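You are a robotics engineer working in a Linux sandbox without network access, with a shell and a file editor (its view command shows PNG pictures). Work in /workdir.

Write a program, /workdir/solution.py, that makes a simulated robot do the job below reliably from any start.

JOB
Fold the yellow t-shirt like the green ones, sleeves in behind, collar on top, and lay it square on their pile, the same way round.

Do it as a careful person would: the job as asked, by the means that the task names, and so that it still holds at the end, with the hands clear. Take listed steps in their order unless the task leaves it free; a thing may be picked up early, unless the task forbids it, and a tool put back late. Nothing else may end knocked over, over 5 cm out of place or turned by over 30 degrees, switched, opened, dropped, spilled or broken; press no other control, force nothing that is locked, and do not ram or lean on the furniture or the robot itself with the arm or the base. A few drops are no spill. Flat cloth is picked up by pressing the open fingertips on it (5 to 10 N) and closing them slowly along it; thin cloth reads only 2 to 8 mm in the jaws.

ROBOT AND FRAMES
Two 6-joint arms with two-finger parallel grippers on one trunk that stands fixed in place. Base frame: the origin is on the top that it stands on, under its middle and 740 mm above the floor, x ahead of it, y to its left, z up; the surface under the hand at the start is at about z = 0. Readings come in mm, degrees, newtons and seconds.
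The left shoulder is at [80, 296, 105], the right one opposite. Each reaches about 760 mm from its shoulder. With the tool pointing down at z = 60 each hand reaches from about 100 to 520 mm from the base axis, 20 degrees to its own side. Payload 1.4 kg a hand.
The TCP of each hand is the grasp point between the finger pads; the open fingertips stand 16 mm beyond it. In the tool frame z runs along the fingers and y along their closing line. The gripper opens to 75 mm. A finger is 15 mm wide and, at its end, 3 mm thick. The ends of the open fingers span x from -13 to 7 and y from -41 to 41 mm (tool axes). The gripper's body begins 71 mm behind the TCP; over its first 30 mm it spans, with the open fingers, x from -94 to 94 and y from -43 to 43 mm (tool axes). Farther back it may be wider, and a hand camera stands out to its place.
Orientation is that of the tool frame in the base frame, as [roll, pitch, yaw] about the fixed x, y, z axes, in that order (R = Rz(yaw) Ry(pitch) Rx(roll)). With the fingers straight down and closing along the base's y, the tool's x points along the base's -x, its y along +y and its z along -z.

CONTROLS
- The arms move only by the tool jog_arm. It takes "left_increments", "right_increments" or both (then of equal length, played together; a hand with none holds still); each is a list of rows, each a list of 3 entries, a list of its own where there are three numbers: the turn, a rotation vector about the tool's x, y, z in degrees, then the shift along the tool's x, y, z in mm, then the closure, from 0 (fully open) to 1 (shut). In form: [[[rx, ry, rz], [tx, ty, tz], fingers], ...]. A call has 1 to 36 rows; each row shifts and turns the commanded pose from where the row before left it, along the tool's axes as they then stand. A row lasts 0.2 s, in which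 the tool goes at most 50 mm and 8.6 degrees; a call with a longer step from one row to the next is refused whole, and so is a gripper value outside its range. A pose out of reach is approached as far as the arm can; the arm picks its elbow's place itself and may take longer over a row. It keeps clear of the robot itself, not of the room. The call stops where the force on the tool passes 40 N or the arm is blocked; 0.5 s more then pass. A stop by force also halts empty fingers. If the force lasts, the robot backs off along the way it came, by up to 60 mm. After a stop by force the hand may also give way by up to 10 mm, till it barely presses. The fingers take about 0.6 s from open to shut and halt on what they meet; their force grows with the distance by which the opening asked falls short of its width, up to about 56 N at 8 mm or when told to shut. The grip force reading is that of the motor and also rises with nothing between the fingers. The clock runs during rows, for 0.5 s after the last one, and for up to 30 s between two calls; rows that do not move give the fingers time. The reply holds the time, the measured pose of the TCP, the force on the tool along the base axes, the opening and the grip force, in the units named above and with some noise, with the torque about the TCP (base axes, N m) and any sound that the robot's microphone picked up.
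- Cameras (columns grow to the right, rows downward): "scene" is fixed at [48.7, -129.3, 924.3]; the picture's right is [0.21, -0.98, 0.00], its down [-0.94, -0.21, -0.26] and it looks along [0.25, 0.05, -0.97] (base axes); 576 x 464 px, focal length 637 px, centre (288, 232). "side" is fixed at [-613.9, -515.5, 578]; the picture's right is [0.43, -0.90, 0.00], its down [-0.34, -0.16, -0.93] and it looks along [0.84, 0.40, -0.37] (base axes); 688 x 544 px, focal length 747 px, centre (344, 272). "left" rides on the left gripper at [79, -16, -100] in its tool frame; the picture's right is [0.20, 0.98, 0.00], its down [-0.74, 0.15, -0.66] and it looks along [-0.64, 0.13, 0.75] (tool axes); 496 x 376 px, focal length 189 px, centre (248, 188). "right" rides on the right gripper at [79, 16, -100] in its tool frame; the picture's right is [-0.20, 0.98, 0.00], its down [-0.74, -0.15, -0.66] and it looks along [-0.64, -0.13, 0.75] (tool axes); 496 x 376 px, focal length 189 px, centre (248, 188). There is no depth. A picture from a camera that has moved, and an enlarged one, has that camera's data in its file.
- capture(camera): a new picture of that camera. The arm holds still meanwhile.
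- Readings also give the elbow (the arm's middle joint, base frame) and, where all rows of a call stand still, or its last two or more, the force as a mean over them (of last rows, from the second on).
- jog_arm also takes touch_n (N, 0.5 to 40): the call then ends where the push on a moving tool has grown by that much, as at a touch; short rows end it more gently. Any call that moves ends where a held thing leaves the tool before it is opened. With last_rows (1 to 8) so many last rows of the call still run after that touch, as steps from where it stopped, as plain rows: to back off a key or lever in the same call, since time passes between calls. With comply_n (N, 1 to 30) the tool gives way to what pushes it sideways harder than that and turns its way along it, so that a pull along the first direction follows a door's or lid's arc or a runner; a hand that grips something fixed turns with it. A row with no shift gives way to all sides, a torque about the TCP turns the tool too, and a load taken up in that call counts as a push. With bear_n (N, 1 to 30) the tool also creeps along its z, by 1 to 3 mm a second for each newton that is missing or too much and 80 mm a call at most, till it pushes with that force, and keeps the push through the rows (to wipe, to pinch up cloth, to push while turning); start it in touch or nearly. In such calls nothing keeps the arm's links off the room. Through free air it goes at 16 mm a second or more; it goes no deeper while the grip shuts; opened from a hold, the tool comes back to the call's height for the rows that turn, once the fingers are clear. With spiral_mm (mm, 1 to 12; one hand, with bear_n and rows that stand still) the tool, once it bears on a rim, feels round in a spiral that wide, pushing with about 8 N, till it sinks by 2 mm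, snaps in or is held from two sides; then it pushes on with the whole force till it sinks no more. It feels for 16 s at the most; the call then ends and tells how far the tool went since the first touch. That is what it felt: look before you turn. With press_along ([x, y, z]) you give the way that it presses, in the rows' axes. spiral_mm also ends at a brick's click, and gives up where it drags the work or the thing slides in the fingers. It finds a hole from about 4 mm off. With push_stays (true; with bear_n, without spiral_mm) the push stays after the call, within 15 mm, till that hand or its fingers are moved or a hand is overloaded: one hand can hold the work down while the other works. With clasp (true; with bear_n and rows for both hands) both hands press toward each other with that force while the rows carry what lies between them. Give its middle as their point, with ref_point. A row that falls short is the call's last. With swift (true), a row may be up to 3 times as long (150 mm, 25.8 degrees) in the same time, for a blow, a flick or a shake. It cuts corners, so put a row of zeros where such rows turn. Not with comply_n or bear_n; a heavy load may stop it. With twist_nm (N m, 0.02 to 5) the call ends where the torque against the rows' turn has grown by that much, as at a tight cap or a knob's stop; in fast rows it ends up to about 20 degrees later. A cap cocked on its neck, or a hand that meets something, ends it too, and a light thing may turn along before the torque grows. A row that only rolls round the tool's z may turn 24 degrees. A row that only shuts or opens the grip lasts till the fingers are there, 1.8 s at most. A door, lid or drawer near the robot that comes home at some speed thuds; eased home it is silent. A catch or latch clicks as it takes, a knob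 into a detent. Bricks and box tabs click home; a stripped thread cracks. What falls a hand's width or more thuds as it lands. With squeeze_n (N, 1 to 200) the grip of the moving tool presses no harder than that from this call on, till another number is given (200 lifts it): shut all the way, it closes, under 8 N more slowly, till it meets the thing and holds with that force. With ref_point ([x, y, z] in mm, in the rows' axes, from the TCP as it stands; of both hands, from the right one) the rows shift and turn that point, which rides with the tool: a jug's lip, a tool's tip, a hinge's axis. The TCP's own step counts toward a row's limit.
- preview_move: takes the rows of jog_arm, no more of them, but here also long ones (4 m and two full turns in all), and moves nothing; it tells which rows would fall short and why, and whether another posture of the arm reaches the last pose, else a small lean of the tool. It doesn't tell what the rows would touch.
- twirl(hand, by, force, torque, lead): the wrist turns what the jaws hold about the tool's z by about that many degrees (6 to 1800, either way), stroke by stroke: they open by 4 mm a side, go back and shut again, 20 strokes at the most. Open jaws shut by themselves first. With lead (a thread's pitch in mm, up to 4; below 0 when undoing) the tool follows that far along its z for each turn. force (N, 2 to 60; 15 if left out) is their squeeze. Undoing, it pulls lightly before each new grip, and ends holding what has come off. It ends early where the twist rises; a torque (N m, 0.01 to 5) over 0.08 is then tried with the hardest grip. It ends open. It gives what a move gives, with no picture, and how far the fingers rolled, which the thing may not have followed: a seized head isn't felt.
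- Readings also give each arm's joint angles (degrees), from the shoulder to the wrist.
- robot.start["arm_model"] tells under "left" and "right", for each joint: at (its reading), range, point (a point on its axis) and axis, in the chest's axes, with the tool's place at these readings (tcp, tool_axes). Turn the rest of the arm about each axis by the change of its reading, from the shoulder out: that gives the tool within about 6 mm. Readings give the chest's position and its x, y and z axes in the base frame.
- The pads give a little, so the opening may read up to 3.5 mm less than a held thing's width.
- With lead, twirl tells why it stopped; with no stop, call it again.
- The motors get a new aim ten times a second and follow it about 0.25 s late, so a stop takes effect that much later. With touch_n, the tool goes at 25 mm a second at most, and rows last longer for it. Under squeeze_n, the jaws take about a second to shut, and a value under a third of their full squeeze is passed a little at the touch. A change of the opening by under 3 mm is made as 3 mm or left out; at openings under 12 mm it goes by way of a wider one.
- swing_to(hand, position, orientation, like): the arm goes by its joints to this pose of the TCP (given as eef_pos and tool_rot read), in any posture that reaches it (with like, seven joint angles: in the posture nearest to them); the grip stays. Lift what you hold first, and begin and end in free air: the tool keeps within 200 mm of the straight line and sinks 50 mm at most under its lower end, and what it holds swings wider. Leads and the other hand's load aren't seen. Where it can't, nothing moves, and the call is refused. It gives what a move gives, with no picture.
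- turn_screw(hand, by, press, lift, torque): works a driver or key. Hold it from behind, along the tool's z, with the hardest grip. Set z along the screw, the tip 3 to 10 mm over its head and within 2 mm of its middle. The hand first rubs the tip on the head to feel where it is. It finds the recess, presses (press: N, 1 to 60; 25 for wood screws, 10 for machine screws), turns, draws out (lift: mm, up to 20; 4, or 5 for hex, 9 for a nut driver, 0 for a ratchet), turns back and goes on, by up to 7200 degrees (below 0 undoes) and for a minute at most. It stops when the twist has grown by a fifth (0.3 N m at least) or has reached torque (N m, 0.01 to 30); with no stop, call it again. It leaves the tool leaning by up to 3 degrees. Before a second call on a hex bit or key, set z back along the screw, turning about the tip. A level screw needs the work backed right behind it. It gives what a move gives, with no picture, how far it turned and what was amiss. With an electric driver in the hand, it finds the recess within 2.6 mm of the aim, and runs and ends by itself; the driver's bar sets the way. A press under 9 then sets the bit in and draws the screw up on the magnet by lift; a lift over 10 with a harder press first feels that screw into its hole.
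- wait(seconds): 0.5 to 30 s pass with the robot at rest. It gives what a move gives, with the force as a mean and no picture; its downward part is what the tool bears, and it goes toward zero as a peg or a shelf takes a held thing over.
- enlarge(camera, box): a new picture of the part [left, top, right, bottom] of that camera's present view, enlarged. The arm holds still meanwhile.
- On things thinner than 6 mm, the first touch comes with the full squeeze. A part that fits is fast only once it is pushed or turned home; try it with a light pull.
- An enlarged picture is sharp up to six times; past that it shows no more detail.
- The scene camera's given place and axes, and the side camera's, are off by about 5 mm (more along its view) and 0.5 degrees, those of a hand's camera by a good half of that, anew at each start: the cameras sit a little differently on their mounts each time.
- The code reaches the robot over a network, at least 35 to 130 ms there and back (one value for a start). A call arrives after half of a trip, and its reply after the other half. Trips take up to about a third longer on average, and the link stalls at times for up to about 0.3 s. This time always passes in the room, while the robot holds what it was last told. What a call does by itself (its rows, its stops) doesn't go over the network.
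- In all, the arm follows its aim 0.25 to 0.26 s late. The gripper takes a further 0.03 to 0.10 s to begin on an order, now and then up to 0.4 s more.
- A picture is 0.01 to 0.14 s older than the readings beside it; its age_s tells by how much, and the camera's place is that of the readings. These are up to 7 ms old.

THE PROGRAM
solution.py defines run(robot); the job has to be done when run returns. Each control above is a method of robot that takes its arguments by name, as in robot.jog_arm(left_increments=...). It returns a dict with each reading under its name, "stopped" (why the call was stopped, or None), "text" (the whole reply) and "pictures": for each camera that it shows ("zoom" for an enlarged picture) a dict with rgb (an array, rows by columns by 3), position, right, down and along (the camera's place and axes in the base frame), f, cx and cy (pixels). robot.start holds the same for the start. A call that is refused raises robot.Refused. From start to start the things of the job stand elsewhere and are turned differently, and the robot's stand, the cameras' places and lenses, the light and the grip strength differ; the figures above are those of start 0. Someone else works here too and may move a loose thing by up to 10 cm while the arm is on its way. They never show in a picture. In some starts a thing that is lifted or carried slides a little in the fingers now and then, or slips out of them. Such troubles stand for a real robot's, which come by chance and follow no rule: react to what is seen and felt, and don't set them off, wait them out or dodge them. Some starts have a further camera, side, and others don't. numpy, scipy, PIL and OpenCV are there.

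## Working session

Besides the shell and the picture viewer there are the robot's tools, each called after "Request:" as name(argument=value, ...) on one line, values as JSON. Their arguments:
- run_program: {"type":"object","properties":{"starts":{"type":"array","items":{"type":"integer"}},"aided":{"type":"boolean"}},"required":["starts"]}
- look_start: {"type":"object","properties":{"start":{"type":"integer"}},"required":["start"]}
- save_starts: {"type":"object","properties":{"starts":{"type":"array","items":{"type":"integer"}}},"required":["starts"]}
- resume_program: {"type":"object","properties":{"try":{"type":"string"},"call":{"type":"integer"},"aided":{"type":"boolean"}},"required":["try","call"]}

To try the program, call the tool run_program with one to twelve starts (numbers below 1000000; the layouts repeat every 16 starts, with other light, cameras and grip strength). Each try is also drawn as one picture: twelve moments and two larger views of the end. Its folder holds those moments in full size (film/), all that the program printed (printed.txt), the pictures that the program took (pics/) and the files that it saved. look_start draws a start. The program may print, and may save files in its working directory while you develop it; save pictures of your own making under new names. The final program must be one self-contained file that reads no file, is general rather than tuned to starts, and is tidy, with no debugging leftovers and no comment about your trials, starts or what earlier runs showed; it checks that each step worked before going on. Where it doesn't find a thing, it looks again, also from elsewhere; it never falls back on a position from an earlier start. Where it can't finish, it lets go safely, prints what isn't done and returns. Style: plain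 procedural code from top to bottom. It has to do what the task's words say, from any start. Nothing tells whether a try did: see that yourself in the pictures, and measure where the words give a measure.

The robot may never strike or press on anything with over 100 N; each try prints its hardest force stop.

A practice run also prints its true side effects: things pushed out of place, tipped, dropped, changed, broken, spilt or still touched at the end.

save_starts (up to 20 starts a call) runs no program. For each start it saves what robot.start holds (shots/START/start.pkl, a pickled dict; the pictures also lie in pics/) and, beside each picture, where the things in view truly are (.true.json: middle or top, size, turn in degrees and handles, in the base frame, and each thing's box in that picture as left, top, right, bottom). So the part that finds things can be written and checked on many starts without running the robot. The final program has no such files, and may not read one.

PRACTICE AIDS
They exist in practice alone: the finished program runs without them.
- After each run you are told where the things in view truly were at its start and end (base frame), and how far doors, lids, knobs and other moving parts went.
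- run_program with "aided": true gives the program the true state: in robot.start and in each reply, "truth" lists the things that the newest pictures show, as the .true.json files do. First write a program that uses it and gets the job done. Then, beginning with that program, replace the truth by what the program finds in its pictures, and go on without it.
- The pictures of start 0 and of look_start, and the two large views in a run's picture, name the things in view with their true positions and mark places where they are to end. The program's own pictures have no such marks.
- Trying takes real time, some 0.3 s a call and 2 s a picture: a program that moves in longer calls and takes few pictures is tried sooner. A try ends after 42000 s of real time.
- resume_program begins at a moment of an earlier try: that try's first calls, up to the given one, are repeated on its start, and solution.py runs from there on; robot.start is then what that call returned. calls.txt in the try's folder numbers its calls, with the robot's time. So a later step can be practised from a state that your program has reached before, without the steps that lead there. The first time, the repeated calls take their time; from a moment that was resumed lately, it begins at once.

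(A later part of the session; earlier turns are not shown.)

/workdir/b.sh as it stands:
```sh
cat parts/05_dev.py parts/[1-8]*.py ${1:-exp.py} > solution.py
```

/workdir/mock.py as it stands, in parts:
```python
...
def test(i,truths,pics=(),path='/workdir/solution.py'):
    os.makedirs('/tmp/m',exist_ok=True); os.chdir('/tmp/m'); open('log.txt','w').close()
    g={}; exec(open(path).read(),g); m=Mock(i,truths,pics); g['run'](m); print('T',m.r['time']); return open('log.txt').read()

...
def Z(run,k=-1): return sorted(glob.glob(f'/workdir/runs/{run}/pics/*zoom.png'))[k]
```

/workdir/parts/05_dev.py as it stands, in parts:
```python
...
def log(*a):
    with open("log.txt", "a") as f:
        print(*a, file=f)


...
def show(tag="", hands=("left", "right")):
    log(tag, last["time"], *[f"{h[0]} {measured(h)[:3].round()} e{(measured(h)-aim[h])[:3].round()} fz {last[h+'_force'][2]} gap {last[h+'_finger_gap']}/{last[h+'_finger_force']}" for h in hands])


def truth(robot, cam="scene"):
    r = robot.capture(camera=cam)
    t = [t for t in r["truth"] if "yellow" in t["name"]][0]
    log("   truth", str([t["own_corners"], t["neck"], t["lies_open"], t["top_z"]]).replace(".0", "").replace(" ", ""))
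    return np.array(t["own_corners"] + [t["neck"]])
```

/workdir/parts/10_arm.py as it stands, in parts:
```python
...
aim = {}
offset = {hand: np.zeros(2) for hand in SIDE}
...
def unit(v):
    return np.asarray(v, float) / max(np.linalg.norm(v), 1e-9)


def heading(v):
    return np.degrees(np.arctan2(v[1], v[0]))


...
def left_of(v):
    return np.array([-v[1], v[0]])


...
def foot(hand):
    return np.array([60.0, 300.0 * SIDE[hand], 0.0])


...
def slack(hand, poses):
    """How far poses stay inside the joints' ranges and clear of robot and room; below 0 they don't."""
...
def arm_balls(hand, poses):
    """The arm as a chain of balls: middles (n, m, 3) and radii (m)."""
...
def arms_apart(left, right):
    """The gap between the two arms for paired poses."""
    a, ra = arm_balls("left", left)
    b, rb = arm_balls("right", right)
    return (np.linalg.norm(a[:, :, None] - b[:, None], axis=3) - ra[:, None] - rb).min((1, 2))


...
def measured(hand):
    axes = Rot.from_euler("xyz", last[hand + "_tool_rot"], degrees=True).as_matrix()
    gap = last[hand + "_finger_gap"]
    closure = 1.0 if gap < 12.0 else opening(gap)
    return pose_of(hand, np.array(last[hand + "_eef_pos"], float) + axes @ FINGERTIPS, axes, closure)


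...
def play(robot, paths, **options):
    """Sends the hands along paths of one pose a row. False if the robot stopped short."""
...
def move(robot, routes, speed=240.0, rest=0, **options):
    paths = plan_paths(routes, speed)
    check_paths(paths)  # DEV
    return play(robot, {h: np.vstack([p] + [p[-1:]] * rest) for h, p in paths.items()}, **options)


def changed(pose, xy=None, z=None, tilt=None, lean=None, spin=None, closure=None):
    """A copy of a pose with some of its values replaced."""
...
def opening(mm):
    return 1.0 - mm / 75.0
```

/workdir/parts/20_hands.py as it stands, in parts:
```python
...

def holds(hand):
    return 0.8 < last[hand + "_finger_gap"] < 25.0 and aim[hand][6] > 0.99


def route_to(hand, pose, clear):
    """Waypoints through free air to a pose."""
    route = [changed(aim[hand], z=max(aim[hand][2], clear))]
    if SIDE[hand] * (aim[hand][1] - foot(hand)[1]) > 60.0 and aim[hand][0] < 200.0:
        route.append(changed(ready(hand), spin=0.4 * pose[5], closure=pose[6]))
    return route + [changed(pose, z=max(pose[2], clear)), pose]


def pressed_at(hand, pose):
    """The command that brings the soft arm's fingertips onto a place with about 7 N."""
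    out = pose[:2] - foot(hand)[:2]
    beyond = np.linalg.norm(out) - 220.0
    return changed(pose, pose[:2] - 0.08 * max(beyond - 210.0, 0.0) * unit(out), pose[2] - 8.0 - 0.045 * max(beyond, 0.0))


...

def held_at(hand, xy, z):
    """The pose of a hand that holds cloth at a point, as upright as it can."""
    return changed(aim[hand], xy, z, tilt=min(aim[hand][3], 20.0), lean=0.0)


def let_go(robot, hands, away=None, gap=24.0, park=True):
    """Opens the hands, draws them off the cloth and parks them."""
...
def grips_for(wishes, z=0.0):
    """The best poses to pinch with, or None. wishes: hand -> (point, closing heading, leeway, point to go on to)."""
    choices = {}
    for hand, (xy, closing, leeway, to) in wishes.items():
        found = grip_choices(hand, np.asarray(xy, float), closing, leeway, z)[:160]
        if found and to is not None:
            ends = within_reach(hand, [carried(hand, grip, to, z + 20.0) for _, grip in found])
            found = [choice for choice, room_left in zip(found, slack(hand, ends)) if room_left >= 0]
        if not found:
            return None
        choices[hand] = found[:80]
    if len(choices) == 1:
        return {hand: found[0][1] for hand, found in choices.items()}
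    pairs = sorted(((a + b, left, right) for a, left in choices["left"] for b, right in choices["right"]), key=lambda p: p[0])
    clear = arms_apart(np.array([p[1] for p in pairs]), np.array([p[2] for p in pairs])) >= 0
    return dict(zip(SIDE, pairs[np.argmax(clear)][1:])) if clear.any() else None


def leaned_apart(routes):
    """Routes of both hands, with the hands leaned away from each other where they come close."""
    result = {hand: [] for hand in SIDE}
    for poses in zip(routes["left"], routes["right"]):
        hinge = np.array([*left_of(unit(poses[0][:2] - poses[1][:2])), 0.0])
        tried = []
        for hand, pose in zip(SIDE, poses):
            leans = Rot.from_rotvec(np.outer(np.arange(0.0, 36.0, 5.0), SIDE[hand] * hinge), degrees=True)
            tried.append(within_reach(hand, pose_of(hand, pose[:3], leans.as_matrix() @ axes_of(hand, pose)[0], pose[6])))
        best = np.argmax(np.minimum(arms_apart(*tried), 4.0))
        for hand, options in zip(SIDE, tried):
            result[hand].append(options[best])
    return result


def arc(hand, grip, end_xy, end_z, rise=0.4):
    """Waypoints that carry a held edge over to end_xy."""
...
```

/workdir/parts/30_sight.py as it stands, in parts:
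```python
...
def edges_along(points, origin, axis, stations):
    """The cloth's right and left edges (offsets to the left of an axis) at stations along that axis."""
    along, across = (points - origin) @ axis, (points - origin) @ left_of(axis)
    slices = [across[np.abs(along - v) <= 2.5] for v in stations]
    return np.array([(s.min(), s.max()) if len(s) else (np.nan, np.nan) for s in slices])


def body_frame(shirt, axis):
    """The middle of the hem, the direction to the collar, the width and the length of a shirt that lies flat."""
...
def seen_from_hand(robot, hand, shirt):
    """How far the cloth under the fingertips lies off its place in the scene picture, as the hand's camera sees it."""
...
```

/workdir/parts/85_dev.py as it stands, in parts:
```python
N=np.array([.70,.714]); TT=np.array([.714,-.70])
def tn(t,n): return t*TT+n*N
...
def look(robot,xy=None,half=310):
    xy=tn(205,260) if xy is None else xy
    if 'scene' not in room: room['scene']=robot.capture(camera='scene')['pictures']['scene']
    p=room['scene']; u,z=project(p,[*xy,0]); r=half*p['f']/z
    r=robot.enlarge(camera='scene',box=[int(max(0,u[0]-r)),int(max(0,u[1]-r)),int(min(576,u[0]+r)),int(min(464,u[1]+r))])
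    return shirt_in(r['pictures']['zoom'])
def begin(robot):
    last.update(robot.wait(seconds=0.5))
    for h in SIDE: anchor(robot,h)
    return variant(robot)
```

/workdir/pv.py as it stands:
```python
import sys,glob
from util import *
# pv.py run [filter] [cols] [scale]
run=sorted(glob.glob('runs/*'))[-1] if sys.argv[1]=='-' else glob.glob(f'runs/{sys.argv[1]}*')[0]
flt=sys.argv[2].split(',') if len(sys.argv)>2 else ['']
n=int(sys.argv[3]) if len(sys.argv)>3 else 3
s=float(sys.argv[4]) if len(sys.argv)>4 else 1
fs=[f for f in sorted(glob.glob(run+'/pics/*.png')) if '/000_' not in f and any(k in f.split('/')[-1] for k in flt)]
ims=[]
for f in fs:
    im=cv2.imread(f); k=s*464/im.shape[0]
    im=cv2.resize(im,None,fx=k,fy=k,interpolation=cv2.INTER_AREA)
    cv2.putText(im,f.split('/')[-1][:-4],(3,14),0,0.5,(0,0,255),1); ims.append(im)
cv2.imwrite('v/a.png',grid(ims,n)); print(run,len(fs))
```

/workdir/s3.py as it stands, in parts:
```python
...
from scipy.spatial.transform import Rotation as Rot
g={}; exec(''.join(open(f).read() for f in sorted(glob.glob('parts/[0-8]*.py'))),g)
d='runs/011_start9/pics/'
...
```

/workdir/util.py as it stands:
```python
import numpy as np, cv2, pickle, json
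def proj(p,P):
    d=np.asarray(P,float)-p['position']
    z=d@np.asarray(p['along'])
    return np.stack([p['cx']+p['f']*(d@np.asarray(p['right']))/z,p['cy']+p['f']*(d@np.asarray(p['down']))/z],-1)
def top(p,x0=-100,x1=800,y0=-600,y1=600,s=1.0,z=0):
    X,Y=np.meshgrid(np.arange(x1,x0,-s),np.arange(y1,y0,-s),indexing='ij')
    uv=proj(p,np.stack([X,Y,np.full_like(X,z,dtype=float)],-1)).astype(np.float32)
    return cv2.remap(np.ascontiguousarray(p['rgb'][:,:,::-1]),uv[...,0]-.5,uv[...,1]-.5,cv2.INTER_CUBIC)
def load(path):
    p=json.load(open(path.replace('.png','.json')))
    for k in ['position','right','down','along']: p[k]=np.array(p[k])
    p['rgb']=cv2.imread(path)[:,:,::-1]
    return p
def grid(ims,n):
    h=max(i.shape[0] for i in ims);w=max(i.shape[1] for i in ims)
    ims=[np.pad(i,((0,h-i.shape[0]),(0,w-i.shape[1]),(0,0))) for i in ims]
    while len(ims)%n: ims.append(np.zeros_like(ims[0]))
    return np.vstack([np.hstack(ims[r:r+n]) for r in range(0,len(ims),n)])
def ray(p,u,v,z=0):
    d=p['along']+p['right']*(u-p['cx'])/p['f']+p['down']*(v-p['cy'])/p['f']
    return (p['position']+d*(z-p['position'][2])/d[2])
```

Request:
resume_program(try="runs/010_start9", call=22, aided=true)

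```text
start 9: the program crashed; ended at 109 s after 27 calls; force stops 0; side effects: none; picture: runs/012_start9/film.png
truly, at the start (base frame, mm): yellow stamped t-shirt middle [228.0, -173.0, 30.0], its own corners (two of the hem, then the upper outer ends) [[195.0, -189.0, 2.0], [161.0, -141.0, 2.0], [174.0, -181.0, 23.0], [252.0, -148.0, 2.0]], the middle of its top edge [207.0, -104.0, 2.0], 21% lying open; folded green t-shirt middle [524.0, -372.0, 31.0], turned -68.0 degrees; folded green t-shirt middle [528.0, -362.0, 10.0], turned -71.0 degrees
truly, at the end (base frame, mm): yellow stamped t-shirt middle [328.0, 60.0, 9.0], its own corners (two of the hem, then the upper outer ends) [[428.0, 270.0, 22.0], [527.0, 117.0, 6.0], [258.0, 6.0, 29.0], [195.0, 41.0, 13.0]], the middle of its top edge [193.0, -83.0, 2.0], 49% lying open; folded green t-shirt middle [524.0, -372.0, 31.0], turned -68.0 degrees
Traceback (most recent call last):
  File "solution.py", line 621, in run
    half_fold(robot,shirt,body)
    ~~~~~~~~~^^^^^^^^^^^^^^^^^^
  File "solution.py", line 600, in half_fold
    grips=grips_for(grips); log(np.round(list(grips.values())).tolist())
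                                              ^^^^^^^^^^^^
AttributeError: 'NoneType' object has no attribute 'values'
```

```bash
cd /workdir && d=$(ls -d runs/* | tail -1) && echo $d && cut -c1-220 $d/log.txt; python3 pv.py - zoom,left,right 5 0.62
```

```text
runs/012_start9
   truth [[[362,309,2],[583,108,2],[395,-127,14],[176,77,1]],[189,-87,2],0.84,41]
scene off [-4. -1.]
spots [[28.0, 153.0], [350.0, 168.0]]
   hand left [10.  0.] 0.98
   miss left [-10.  -1.]
   hand right [-4. -8.] 0.99
   miss right [2. 7.]
   hand left [14.  4.] 0.99
   miss left [-2. -6.]
   hand right [ -4. -12.] 0.99
   miss right [1. 4.]
pinch 77.4 l [381. 281.   8.] e[14. -4. 22.] fz 11.3 gap 4.1/8.1 r [128.  51.   8.] e[ 5. -3. 24.] fz 14.3 gap 3.0/54.1
folded 79.6 l [427. 228.  18.] e[ 1. -0.  6.] fz 4.5 gap 4.1/7.0 r [208. -30.  12.] e[-0. -3.  0.] fz 1.5 gap 3.0/53.3
[[-65.0, -73.0, -82.0, -87.0, -88.0, -93.0, -94.0, -87.0], [155.0, 156.0, 159.0, 158.0, 155.0, 163.0, 182.0, 154.0]]
spots [[28.0, 153.0], [300.0, 194.0]]
   hand left [  4. -18.] 0.93
   miss left [11. 24.]
   hand right [-10.  -6.] 0.97
   miss right [ 3. -6.]
   hand left [  8. -28.] 0.98
   miss left [-2.  7.]
pinch 100.9 l [569.  70.  15.] e[17. -8. 40.] fz 12.3 gap 3.0/55.9 r [ 393. -142.    4.] e[-3.  1. 21.] fz 8.2 gap 3.0/55.7
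folded 103.8 l [512. 114.  18.] e[-0. -9.  6.] fz -4.6 gap 3.0/55.7 r [263. -19.  25.] e[-1.  1. 13.] fz 4.2 gap 3.0/55.9
[[-73.0, -82.0, -84.0, -86.0, -87.0, -88.0, -87.0, -84.0], [96.0, 91.0, 84.0, 84.0, 84.0, 83.0, 82.0, 76.0]]
{'hem': array([500.49278384, 216.69341588]), 'axis': array([-0.73956072, -0.67308984]), 'width': np.float64(171.91689424682562), 'length': np.float64(431.7619419625747)}
runs/012_start9 10
```

View /workdir/v/a.png

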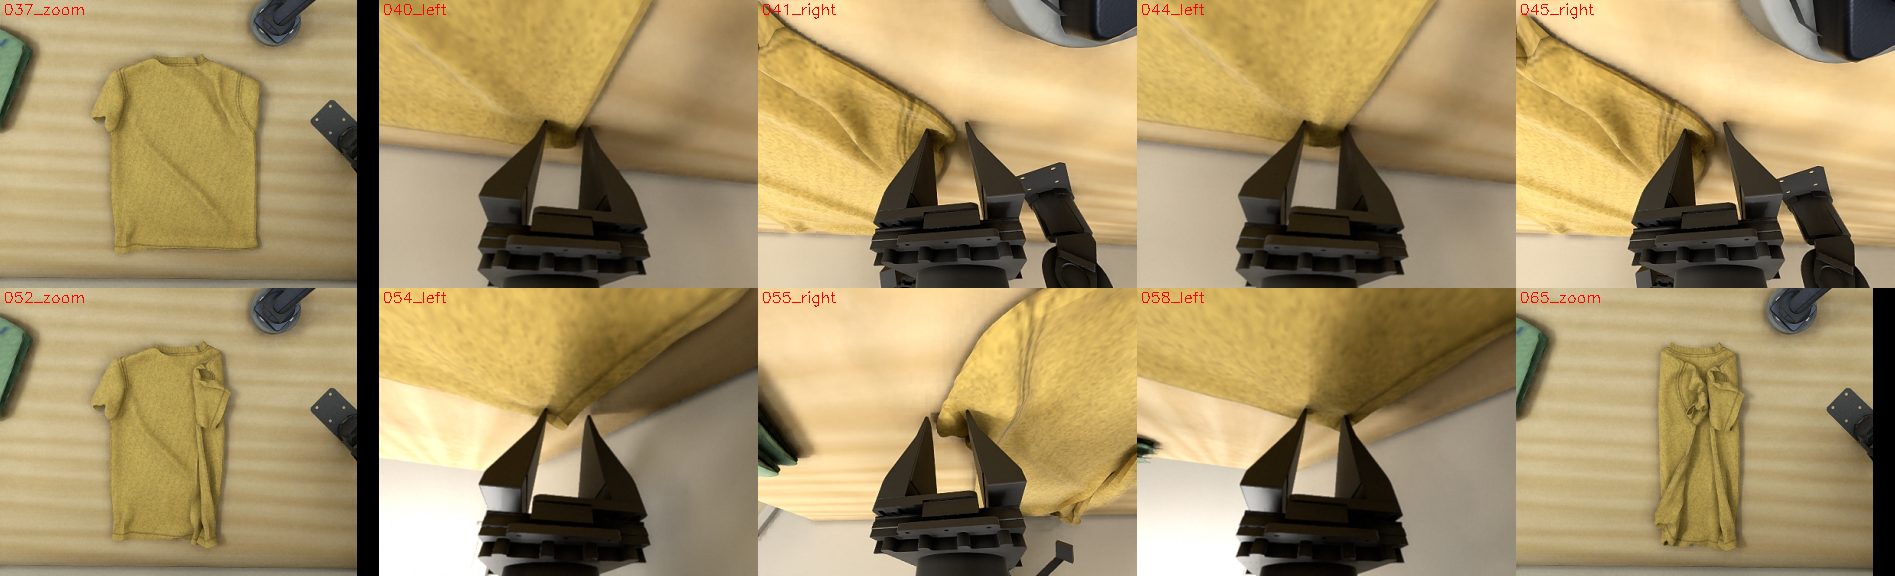

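```bash
cd /workdir && python3 - <<'E'
s=open('/workdir/parts/20_hands.py').read()
a=s.index('def pressed_at('); b=s.index('def holds(') if s.index('def holds(')>s.index('def pressed_at(') else s.index('def held_at(')
s=s[:a]+'''def give_of(hand, xy):
    """How far beyond the fingertips the soft arm has to be sent to press with about 7 N."""
    return 13.0 + 0.04 * max(np.linalg.norm(xy[:2] - foot(hand)[:2]) - 240.0, 0.0)


def pinch(robot, grips, shirt=None, gap=36.0, sweep=None, clear=75.0, press=True):
    """Presses the open fingertips on the cloth and closes them. grips: hand -> pose.

    With sweep (hand -> direction) the hand moves as it closes, so that the finger on that side stands still.
    Returns where each hand has taken hold, or None if one of them is empty."""
    slides = {h: 0.5 * gap * sweep[h] if sweep and h in sweep else np.zeros(2) for h in grips}
    starts = {h: changed(g, g[:2] - slides[h] + offset[h], closure=opening(gap)) for h, g in grips.items()}
    routes = {h: route_to(h, changed(s, z=s[2] + 16.0), s[2] + clear) for h, s in starts.items()}
    longest = max(len(r) for r in routes.values())
    move(robot, {h: r[:1] * (longest - len(r)) + r for h, r in routes.items()}, speed=300.0)
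    show("hover", grips)  # DEV
    paths = {}
    for hand, start in starts.items():
        xy = start[:2] - 0.7 * np.clip(measured(hand)[:2] - start[:2], -12.0, 12.0)
        touch = changed(start, xy, start[2] + (7.0 - 0.8 * give_of(hand, xy) if press else 0.0))
        paths[hand] = np.array([changed(start, xy, start[2] + 8.0), touch, touch])
    play(robot, paths)
    show("touch", grips)  # DEV
    taken = {}
    for hand, start in starts.items():
        at = measured(hand)
        if shirt:
            seen_from_hand(robot, hand, shirt)  # DEV
        taken[hand] = at[:2] + slides[hand] - offset[hand]
        deeper = max(aim[hand][2] - at[2] + give_of(hand, at), 3.0) if press else 0.0
        pressed = changed(aim[hand], aim[hand][:2] - 0.7 * deeper * unit(at[:2] - foot(hand)[:2]), aim[hand][2] - deeper)
        shut = changed(pressed, pressed[:2] + slides[hand], pressed[2] - 2.0, closure=1.0)
        paths[hand] = np.vstack([0.5 * (aim[hand] + pressed), np.linspace(pressed, shut, 6), shut])
    play(robot, paths)
    show("pinch", grips)  # DEV
    return taken if all(holds(hand) for hand in grips) else None


'''+s[b:]
open('/workdir/parts/20_hands.py','w').write(s)
E
cp exp.py exp_side.py
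cat > exp.py <<'E'
def run(robot):
    v=begin(robot)
    shirt=look(robot); body=body_frame(shirt,-N); log(body)
    hem,axis=body['hem'],body['axis']; c=left_of(axis); L=body['length']
    e=edges_along(shirt['points'],hem,axis,[L-35])[0]
    wishes={}
    for hand,u in (('left',e[0]+16),('right',e[1]-16)):
        v0=edges_along(shirt['points'],hem,-c,[-u])[0,1]
        xy=hem+axis*(v0-18)+c*u
        wishes[hand]=(xy,heading(axis),90,xy-axis*340)
    grips=grips_for(wishes); log(np.round(list(grips.values())).tolist())
    taken=pinch(robot,grips,shirt)
    if not taken: return
    back=45; line=L-216
    routes={}
    for h in grips:
        v=(taken[h]-hem)@axis; end=taken[h]+axis*(2*(line-v)+back)
        st=changed(grips[h],xy=taken[h]+axis*back,z=4,closure=1.0)
        routes[h]=[changed(grips[h],z=8,closure=1.0)]+arc(h,st,end,24.0,0.36)
    move(robot,leaned_apart(routes),speed=170); show('half')
    let_go(robot,grips,away={h:-axis*12 for h in grips},gap=20)
    shirt=look(robot,tn(205,350),180); truth(robot)
E
sh b.sh
cat > t.py <<'E'
from mock import *
T2=[[300,270,0],[535,50,0]]+[[0,0,0]]*3
print(test(9,[T2]*5,[Z('012_start9')]))
E
python3 t.py | grep -v "truth\|^pinch\|^folded\|^hover\|^touch"; tail -2 runs/012_start9/calls.txt
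```

```text
T 15.6
{'hem': array([500.49278384, 216.69341588]), 'axis': array([-0.73956072, -0.67308984]), 'width': np.float64(171.91689424682562), 'length': np.float64(431.7619419625747)}
[[164.0, -20.0, 0.0, 9.0, 4.0, -24.0, 0.0], [247.0, -118.0, 0.0, -0.0, 0.0, 17.0, 0.0]]
ARMS -3.0
half 10.6 l [415. 209.  24.] e[ 0. -0.  0.] fz 0.0 gap 2/0.0 r [505. 117.  24.] e[0. 0. 0.] fz 0.4 gap 2/0.0

48 109.3 s jog_arm
49 109.4 s enlarge
```

Request:
resume_program(try="runs/012_start9", call=48, aided=true)

```text
start 9: the program ran to its end; ended at 122 s after 13 calls; force stops 0; side effects: fair tee is still touched; picture: runs/013_start9/film.png
truly, at the start (base frame, mm): yellow stamped t-shirt middle [228.0, -173.0, 30.0], its own corners (two of the hem, then the upper outer ends) [[195.0, -189.0, 2.0], [161.0, -141.0, 2.0], [174.0, -181.0, 23.0], [252.0, -148.0, 2.0]], the middle of its top edge [207.0, -104.0, 2.0], 21% lying open; folded green t-shirt middle [524.0, -372.0, 31.0], turned -68.0 degrees; folded green t-shirt middle [528.0, -362.0, 10.0], turned -71.0 degrees
truly, at the end (base frame, mm): yellow stamped t-shirt middle [325.0, 56.0, 9.0], its own corners (two of the hem, then the upper outer ends) [[419.0, 269.0, 27.0], [526.0, 116.0, 6.0], [256.0, 0.0, 27.0], [195.0, 29.0, 10.0]], the middle of its top edge [199.0, -90.0, 2.0], 48% lying open; folded green t-shirt middle [528.0, -362.0, 10.0], turned -71.0 degrees; folded green t-shirt middle [524.0, -372.0, 31.0], turned -68.0 degrees
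```

```bash
cd /workdir && d=$(ls -d runs/* | tail -1) && echo $d && cut -c1-220 $d/log.txt; tail -2 $d/calls.txt; python3 pv.py - zoom,left,right 4 0.8
```

```text
runs/013_start9
{'hem': array([500.45222127, 216.19283072]), 'axis': array([-0.74096662, -0.67154185]), 'width': np.float64(172.05793071094462), 'length': np.float64(431.26634231058887)}
[[164.0, -20.0, 0.0, 9.0, 4.0, -24.0, 0.0], [247.0, -118.0, 0.0, -0.0, 0.0, 17.0, 0.0]]
hover 116.0 l [160. -20.  20.] e[-4.  0.  4.] fz 3.3 gap 35.1/0.0 r [ 243. -120.   22.] e[-4. -3.  6.] fz 1.7 gap 37.7/0.1
touch 117.7 l [162. -24.  11.] e[-4. -4. 18.] fz 12.5 gap 34.8/0.0 r [ 247. -116.    5.] e[-2. -0.  9.] fz 6.5 gap 34.8/1.0
   hand left [-16. -16.] 0.98
   hand right [-2. -6.] 0.95
STOP stopped in row 5 (left hand): the held thing left the tool; the commanded pose is now the measured one [] [([161.0, -27.0, 12.0], [-0.1, -1.8, 2.5]), ([248.0, -116.0, 5.0], [-0.3, 0.0, 2.2])]
pinch 121.9 l [161. -27.  12.] e[-0. -0.  0.] fz 1.4 gap 14.4/0.8 r [ 248. -116.    6.] e[0. 0. 0.] fz 2.0 gap 12.6/2.9
60 121.1 s swing_to
61 121.9 s swing_to
runs/013_start9 3
```

View /workdir/v/a.png

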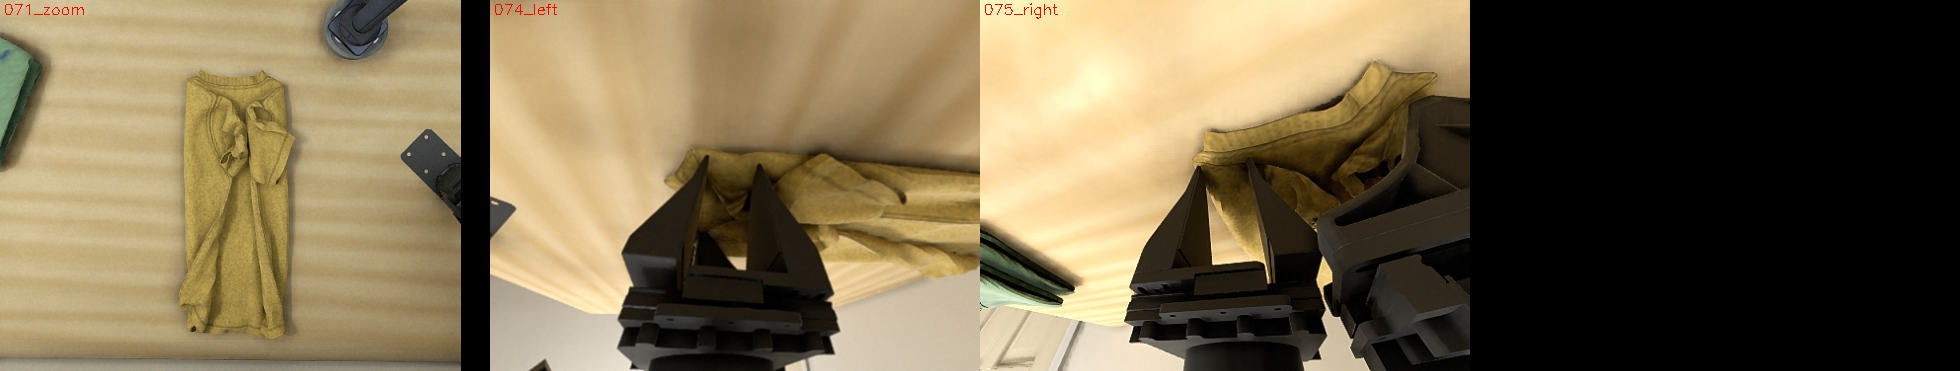

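```bash
cd /workdir && python3 - <<'E'
s=open('/workdir/parts/20_hands.py').read()
a=s.index('        shut = changed(pressed, pressed[:2] + slides'); b=s.index('    show("pinch", grips)')
s=s[:a]+'''        paths[hand] = pressed, changed(pressed, pressed[:2] + slides[hand], pressed[2] - 2.0, closure=1.0)
    for _ in range(3):
        pressed = {h: changed(p[0], closure=aim[h][6]) for h, p in paths.items()}
        if play(robot, {h: np.vstack([0.5 * (aim[h] + pressed[h]), np.linspace(pressed[h], p[1], 6), p[1]]) for h, p in paths.items()}):
            break
'''+s[b:]
open('/workdir/parts/20_hands.py','w').write(s)
E
sh b.sh; python3 t.py | grep -v "truth\|^pinch\|^folded\|^hover\|^touch" | head -3
```

```text
T 15.6
{'hem': array([500.49278384, 216.69341588]), 'axis': array([-0.73956072, -0.67308984]), 'width': np.float64(171.91689424682562), 'length': np.float64(431.7619419625747)}
[[164.0, -20.0, 0.0, 9.0, 4.0, -24.0, 0.0], [247.0, -118.0, 0.0, -0.0, 0.0, 17.0, 0.0]]
```

Request:
resume_program(try="runs/012_start9", call=48, aided=true)

```text
start 9: the program ran to its end; ended at 135 s after 23 calls; force stops 0; side effects: none; picture: runs/014_start9/film.png
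truly, at the start (base frame, mm): yellow stamped t-shirt middle [228.0, -173.0, 30.0], its own corners (two of the hem, then the upper outer ends) [[195.0, -189.0, 2.0], [161.0, -141.0, 2.0], [174.0, -181.0, 23.0], [252.0, -148.0, 2.0]], the middle of its top edge [207.0, -104.0, 2.0], 21% lying open; folded green t-shirt middle [524.0, -372.0, 31.0], turned -68.0 degrees; folded green t-shirt middle [528.0, -362.0, 10.0], turned -71.0 degrees
truly, at the end (base frame, mm): yellow stamped t-shirt middle [317.0, 36.0, 9.0], its own corners (two of the hem, then the upper outer ends) [[406.0, 249.0, 28.0], [520.0, 102.0, 5.0], [246.0, -15.0, 25.0], [187.0, 18.0, 9.0]], the middle of its top edge [188.0, -105.0, 2.0], 49% lying open; folded green t-shirt middle [524.0, -372.0, 31.0], turned -68.0 degrees
```

```bash
cd /workdir && d=$(ls -d runs/* | tail -1) && echo $d && cut -c1-220 $d/log.txt | tail -5; tail -2 $d/calls.txt; python3 pv.py - zoom 4 0.9
```

```text
runs/014_start9
pinch 126.1 l [162. -26.  10.] e[-7.  0. 22.] fz 15.7 gap 2.2/37.6 r [ 247. -114.    5.] e[-5. -3. 15.] fz 11.4 gap 3.7/55.0
ARMS -10.0
STOP None ['row 4 (row 4: the arm would meet the other arm; short by 8.0 mm and 6.0 degrees)'] [([148.0, -39.0, 12.0], [-1.1, 11.7, -0.3]), ([232.0, -137.0, 8.0], [6.6, 4.2, 0.9])]
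half 129.5 l [148. -39.  12.] e[0. 0. 0.] fz -0.2 gap 1.9/37.4 r [ 232. -136.    8.] e[-0.  0. -0.] fz 0.7 gap 3.7/56.2
   truth [[[406,249,28],[520,102,5],[246,-15,25],[187,18,9]],[188,-105,2],0.49,37]
70 134.5 s enlarge
71 134.7 s capture
runs/014_start9 2
```

View /workdir/v/a.png

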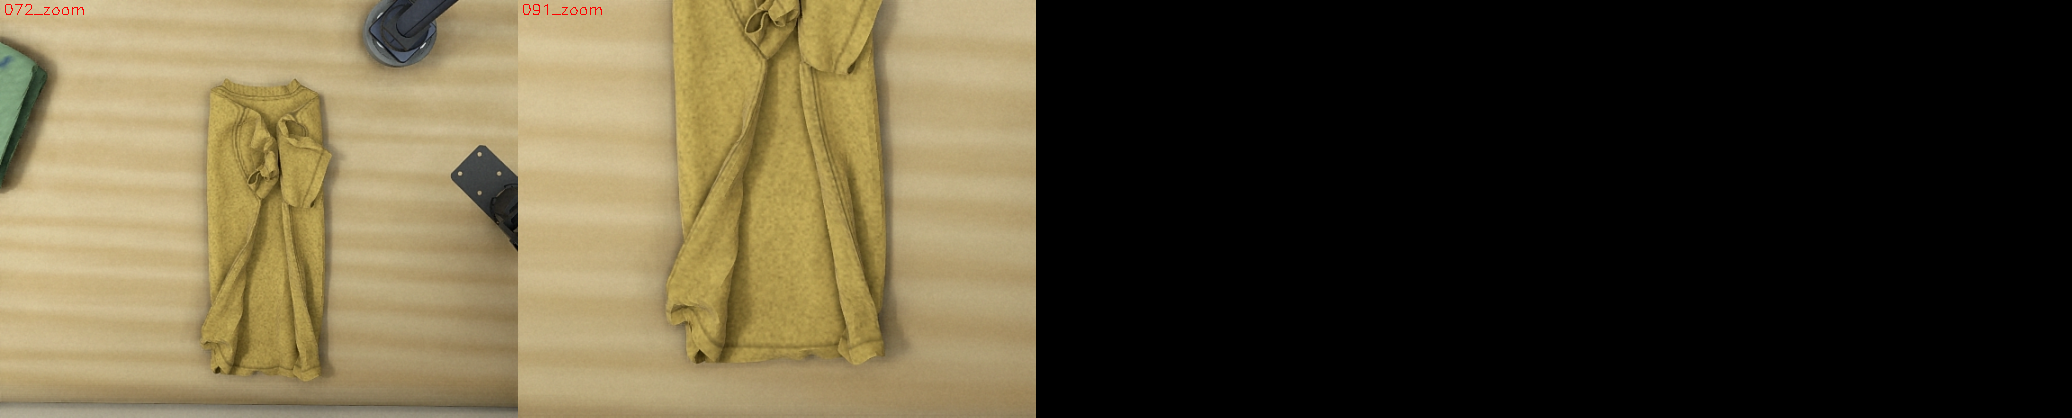

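```bash
cd /workdir && cat > t2.py <<'E'
import glob, numpy as np
exec(''.join(open(f).read() for f in sorted(glob.glob('parts/[0-8]*.py'))))
axis=np.array([-.741,-.671])
gr={'left':np.array([162,-24,0,9,4,-24,0.]),'right':np.array([247,-116,0,0,0,17,0.])}
routes={h:[changed(g,z=8,closure=1)]+arc(h,changed(g,g[:2]+axis*45,4),g[:2]-axis*340,24,.36) for h,g in gr.items()}
r=leaned_apart(routes)
for a,b in zip(r['left'],r['right']): print(a.round(),b.round(),arms_apart(a,b).round(),slack('left',a).round(),slack('right',b).round())
a,b=r['left'][1],r['right'][1]
A,ra=arm_balls('left',a);B,rb=arm_balls('right',b); d=np.linalg.norm(A[0][:,None]-B[0][None],axis=2)-ra[:,None]-rb; print(np.unravel_index(d.argmin(),d.shape))
E
python3 t2.py
```

```text
[162. -24.   8.  14.   6. -24.   1.] [ 247. -116.    8.    0.    5.   17.    1.] [19.] [6.] [31.]
[129. -54.  12. -15.  18. -18.   1.] [ 214. -146.   12.    1.   30.   17.    1.] [11.] [-4.] [21.]
[148. -37.  77.  12.   6. -20.   1.] [ 233. -129.   77.    0.    5.   17.    1.] [17.] [23.] [16.]
[200.  10. 131.  11.   4.  -9.   1.] [285. -82. 131.   0.   5.  16.   1.] [15.] [13.] [1.]
[271.  75. 153.  14.   2.   8.   1.] [356. -17. 153.  12.  10.  16.   1.] [24.] [13.] [1.]
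[343. 140. 137.  13.  -2.  25.   1.] [428.  48. 137.  24.  10.  15.   1.] [18.] [14.] [7.]
[395. 187.  90.  10.  -4.  36.   1.] [480.  95.  90.  33.  10.  15.   1.] [16.] [21.] [10.]
[414. 204.  24.   8.  -5.  39.   1.] [499. 112.  24.  33.  10.  15.   1.] [14.] [17.] [10.]
(np.int64(3), np.int64(6))
```

```bash
cd /workdir && sed -i 's/back=45; line=L-216/back=0; line=L-214/' exp.py && sed -i 's/np.minimum(arms_apart(\*tried), 4.0)/np.minimum(arms_apart(*tried), 12.0)/; s/np.array(\[p\[2\] for p in pairs\])) >= 0/np.array([p[2] for p in pairs])) >= 8.0/' parts/20_hands.py && sh b.sh; python3 t.py | grep -v "truth\|^pinch\|^folded\|^hover\|^touch"
```

```text
T 14.6
{'hem': array([500.49278384, 216.69341588]), 'axis': array([-0.73956072, -0.67308984]), 'width': np.float64(171.91689424682562), 'length': np.float64(431.7619419625747)}
[[164.0, -20.0, 0.0, 14.0, 6.0, -24.0, 0.0], [247.0, -118.0, 0.0, -0.0, 0.0, 17.0, 0.0]]
half 9.4 l [446. 237.  24.] e[ 0. -0.  0.] fz 0.0 gap 2/0.0 r [535. 145.  24.] e[0. 0. 0.] fz 0.4 gap 2/0.0
```

Request:
resume_program(try="runs/012_start9", call=48, aided=true)

```text
start 9: the program ran to its end; ended at 136 s after 16 calls; force stops 0; side effects: none; picture: runs/015_start9/film.png
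truly, at the start (base frame, mm): yellow stamped t-shirt middle [228.0, -173.0, 30.0], its own corners (two of the hem, then the upper outer ends) [[195.0, -189.0, 2.0], [161.0, -141.0, 2.0], [174.0, -181.0, 23.0], [252.0, -148.0, 2.0]], the middle of its top edge [207.0, -104.0, 2.0], 21% lying open; folded green t-shirt middle [524.0, -372.0, 31.0], turned -68.0 degrees; folded green t-shirt middle [528.0, -362.0, 10.0], turned -71.0 degrees
truly, at the end (base frame, mm): yellow stamped t-shirt middle [454.0, 167.0, 17.0], its own corners (two of the hem, then the upper outer ends) [[420.0, 267.0, 29.0], [524.0, 121.0, 1.0], [497.0, 206.0, 6.0], [445.0, 244.0, 15.0]], the middle of its top edge [475.0, 165.0, 33.0], 22% lying open; folded green t-shirt middle [524.0, -372.0, 31.0], turned -68.0 degrees
```

```bash
cd /workdir && d=$(ls -d runs/* | tail -1) && echo $d && cut -c1-220 $d/log.txt | tail -5; tail -3 $d/calls.txt; python3 pv.py - zoom 4 1
```

```text
runs/015_start9
   hand left [-14. -16.] 0.97
   hand right [-4. -8.] 0.95
pinch 125.7 l [164. -26.  12.] e[-2. -8. 23.] fz 13.4 gap 1.9/51.1 r [ 247. -117.    5.] e[-0.  1. 15.] fz 12.1 gap 6.3/8.2
half 129.8 l [441. 235.  27.] e[-10.  -4.   3.] fz 3.7 gap 1.9/51.4 r [521. 141.  23.] e[-13.  -4.  -1.] fz -2.1 gap 3.7/55.8
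   truth [[[420,267,29],[524,121,1],[497,206,6],[445,244,15]],[475,165,33],0.22,57]
62 135.2 s jog_arm
63 135.3 s enlarge
64 135.6 s capture
runs/015_start9 2
```

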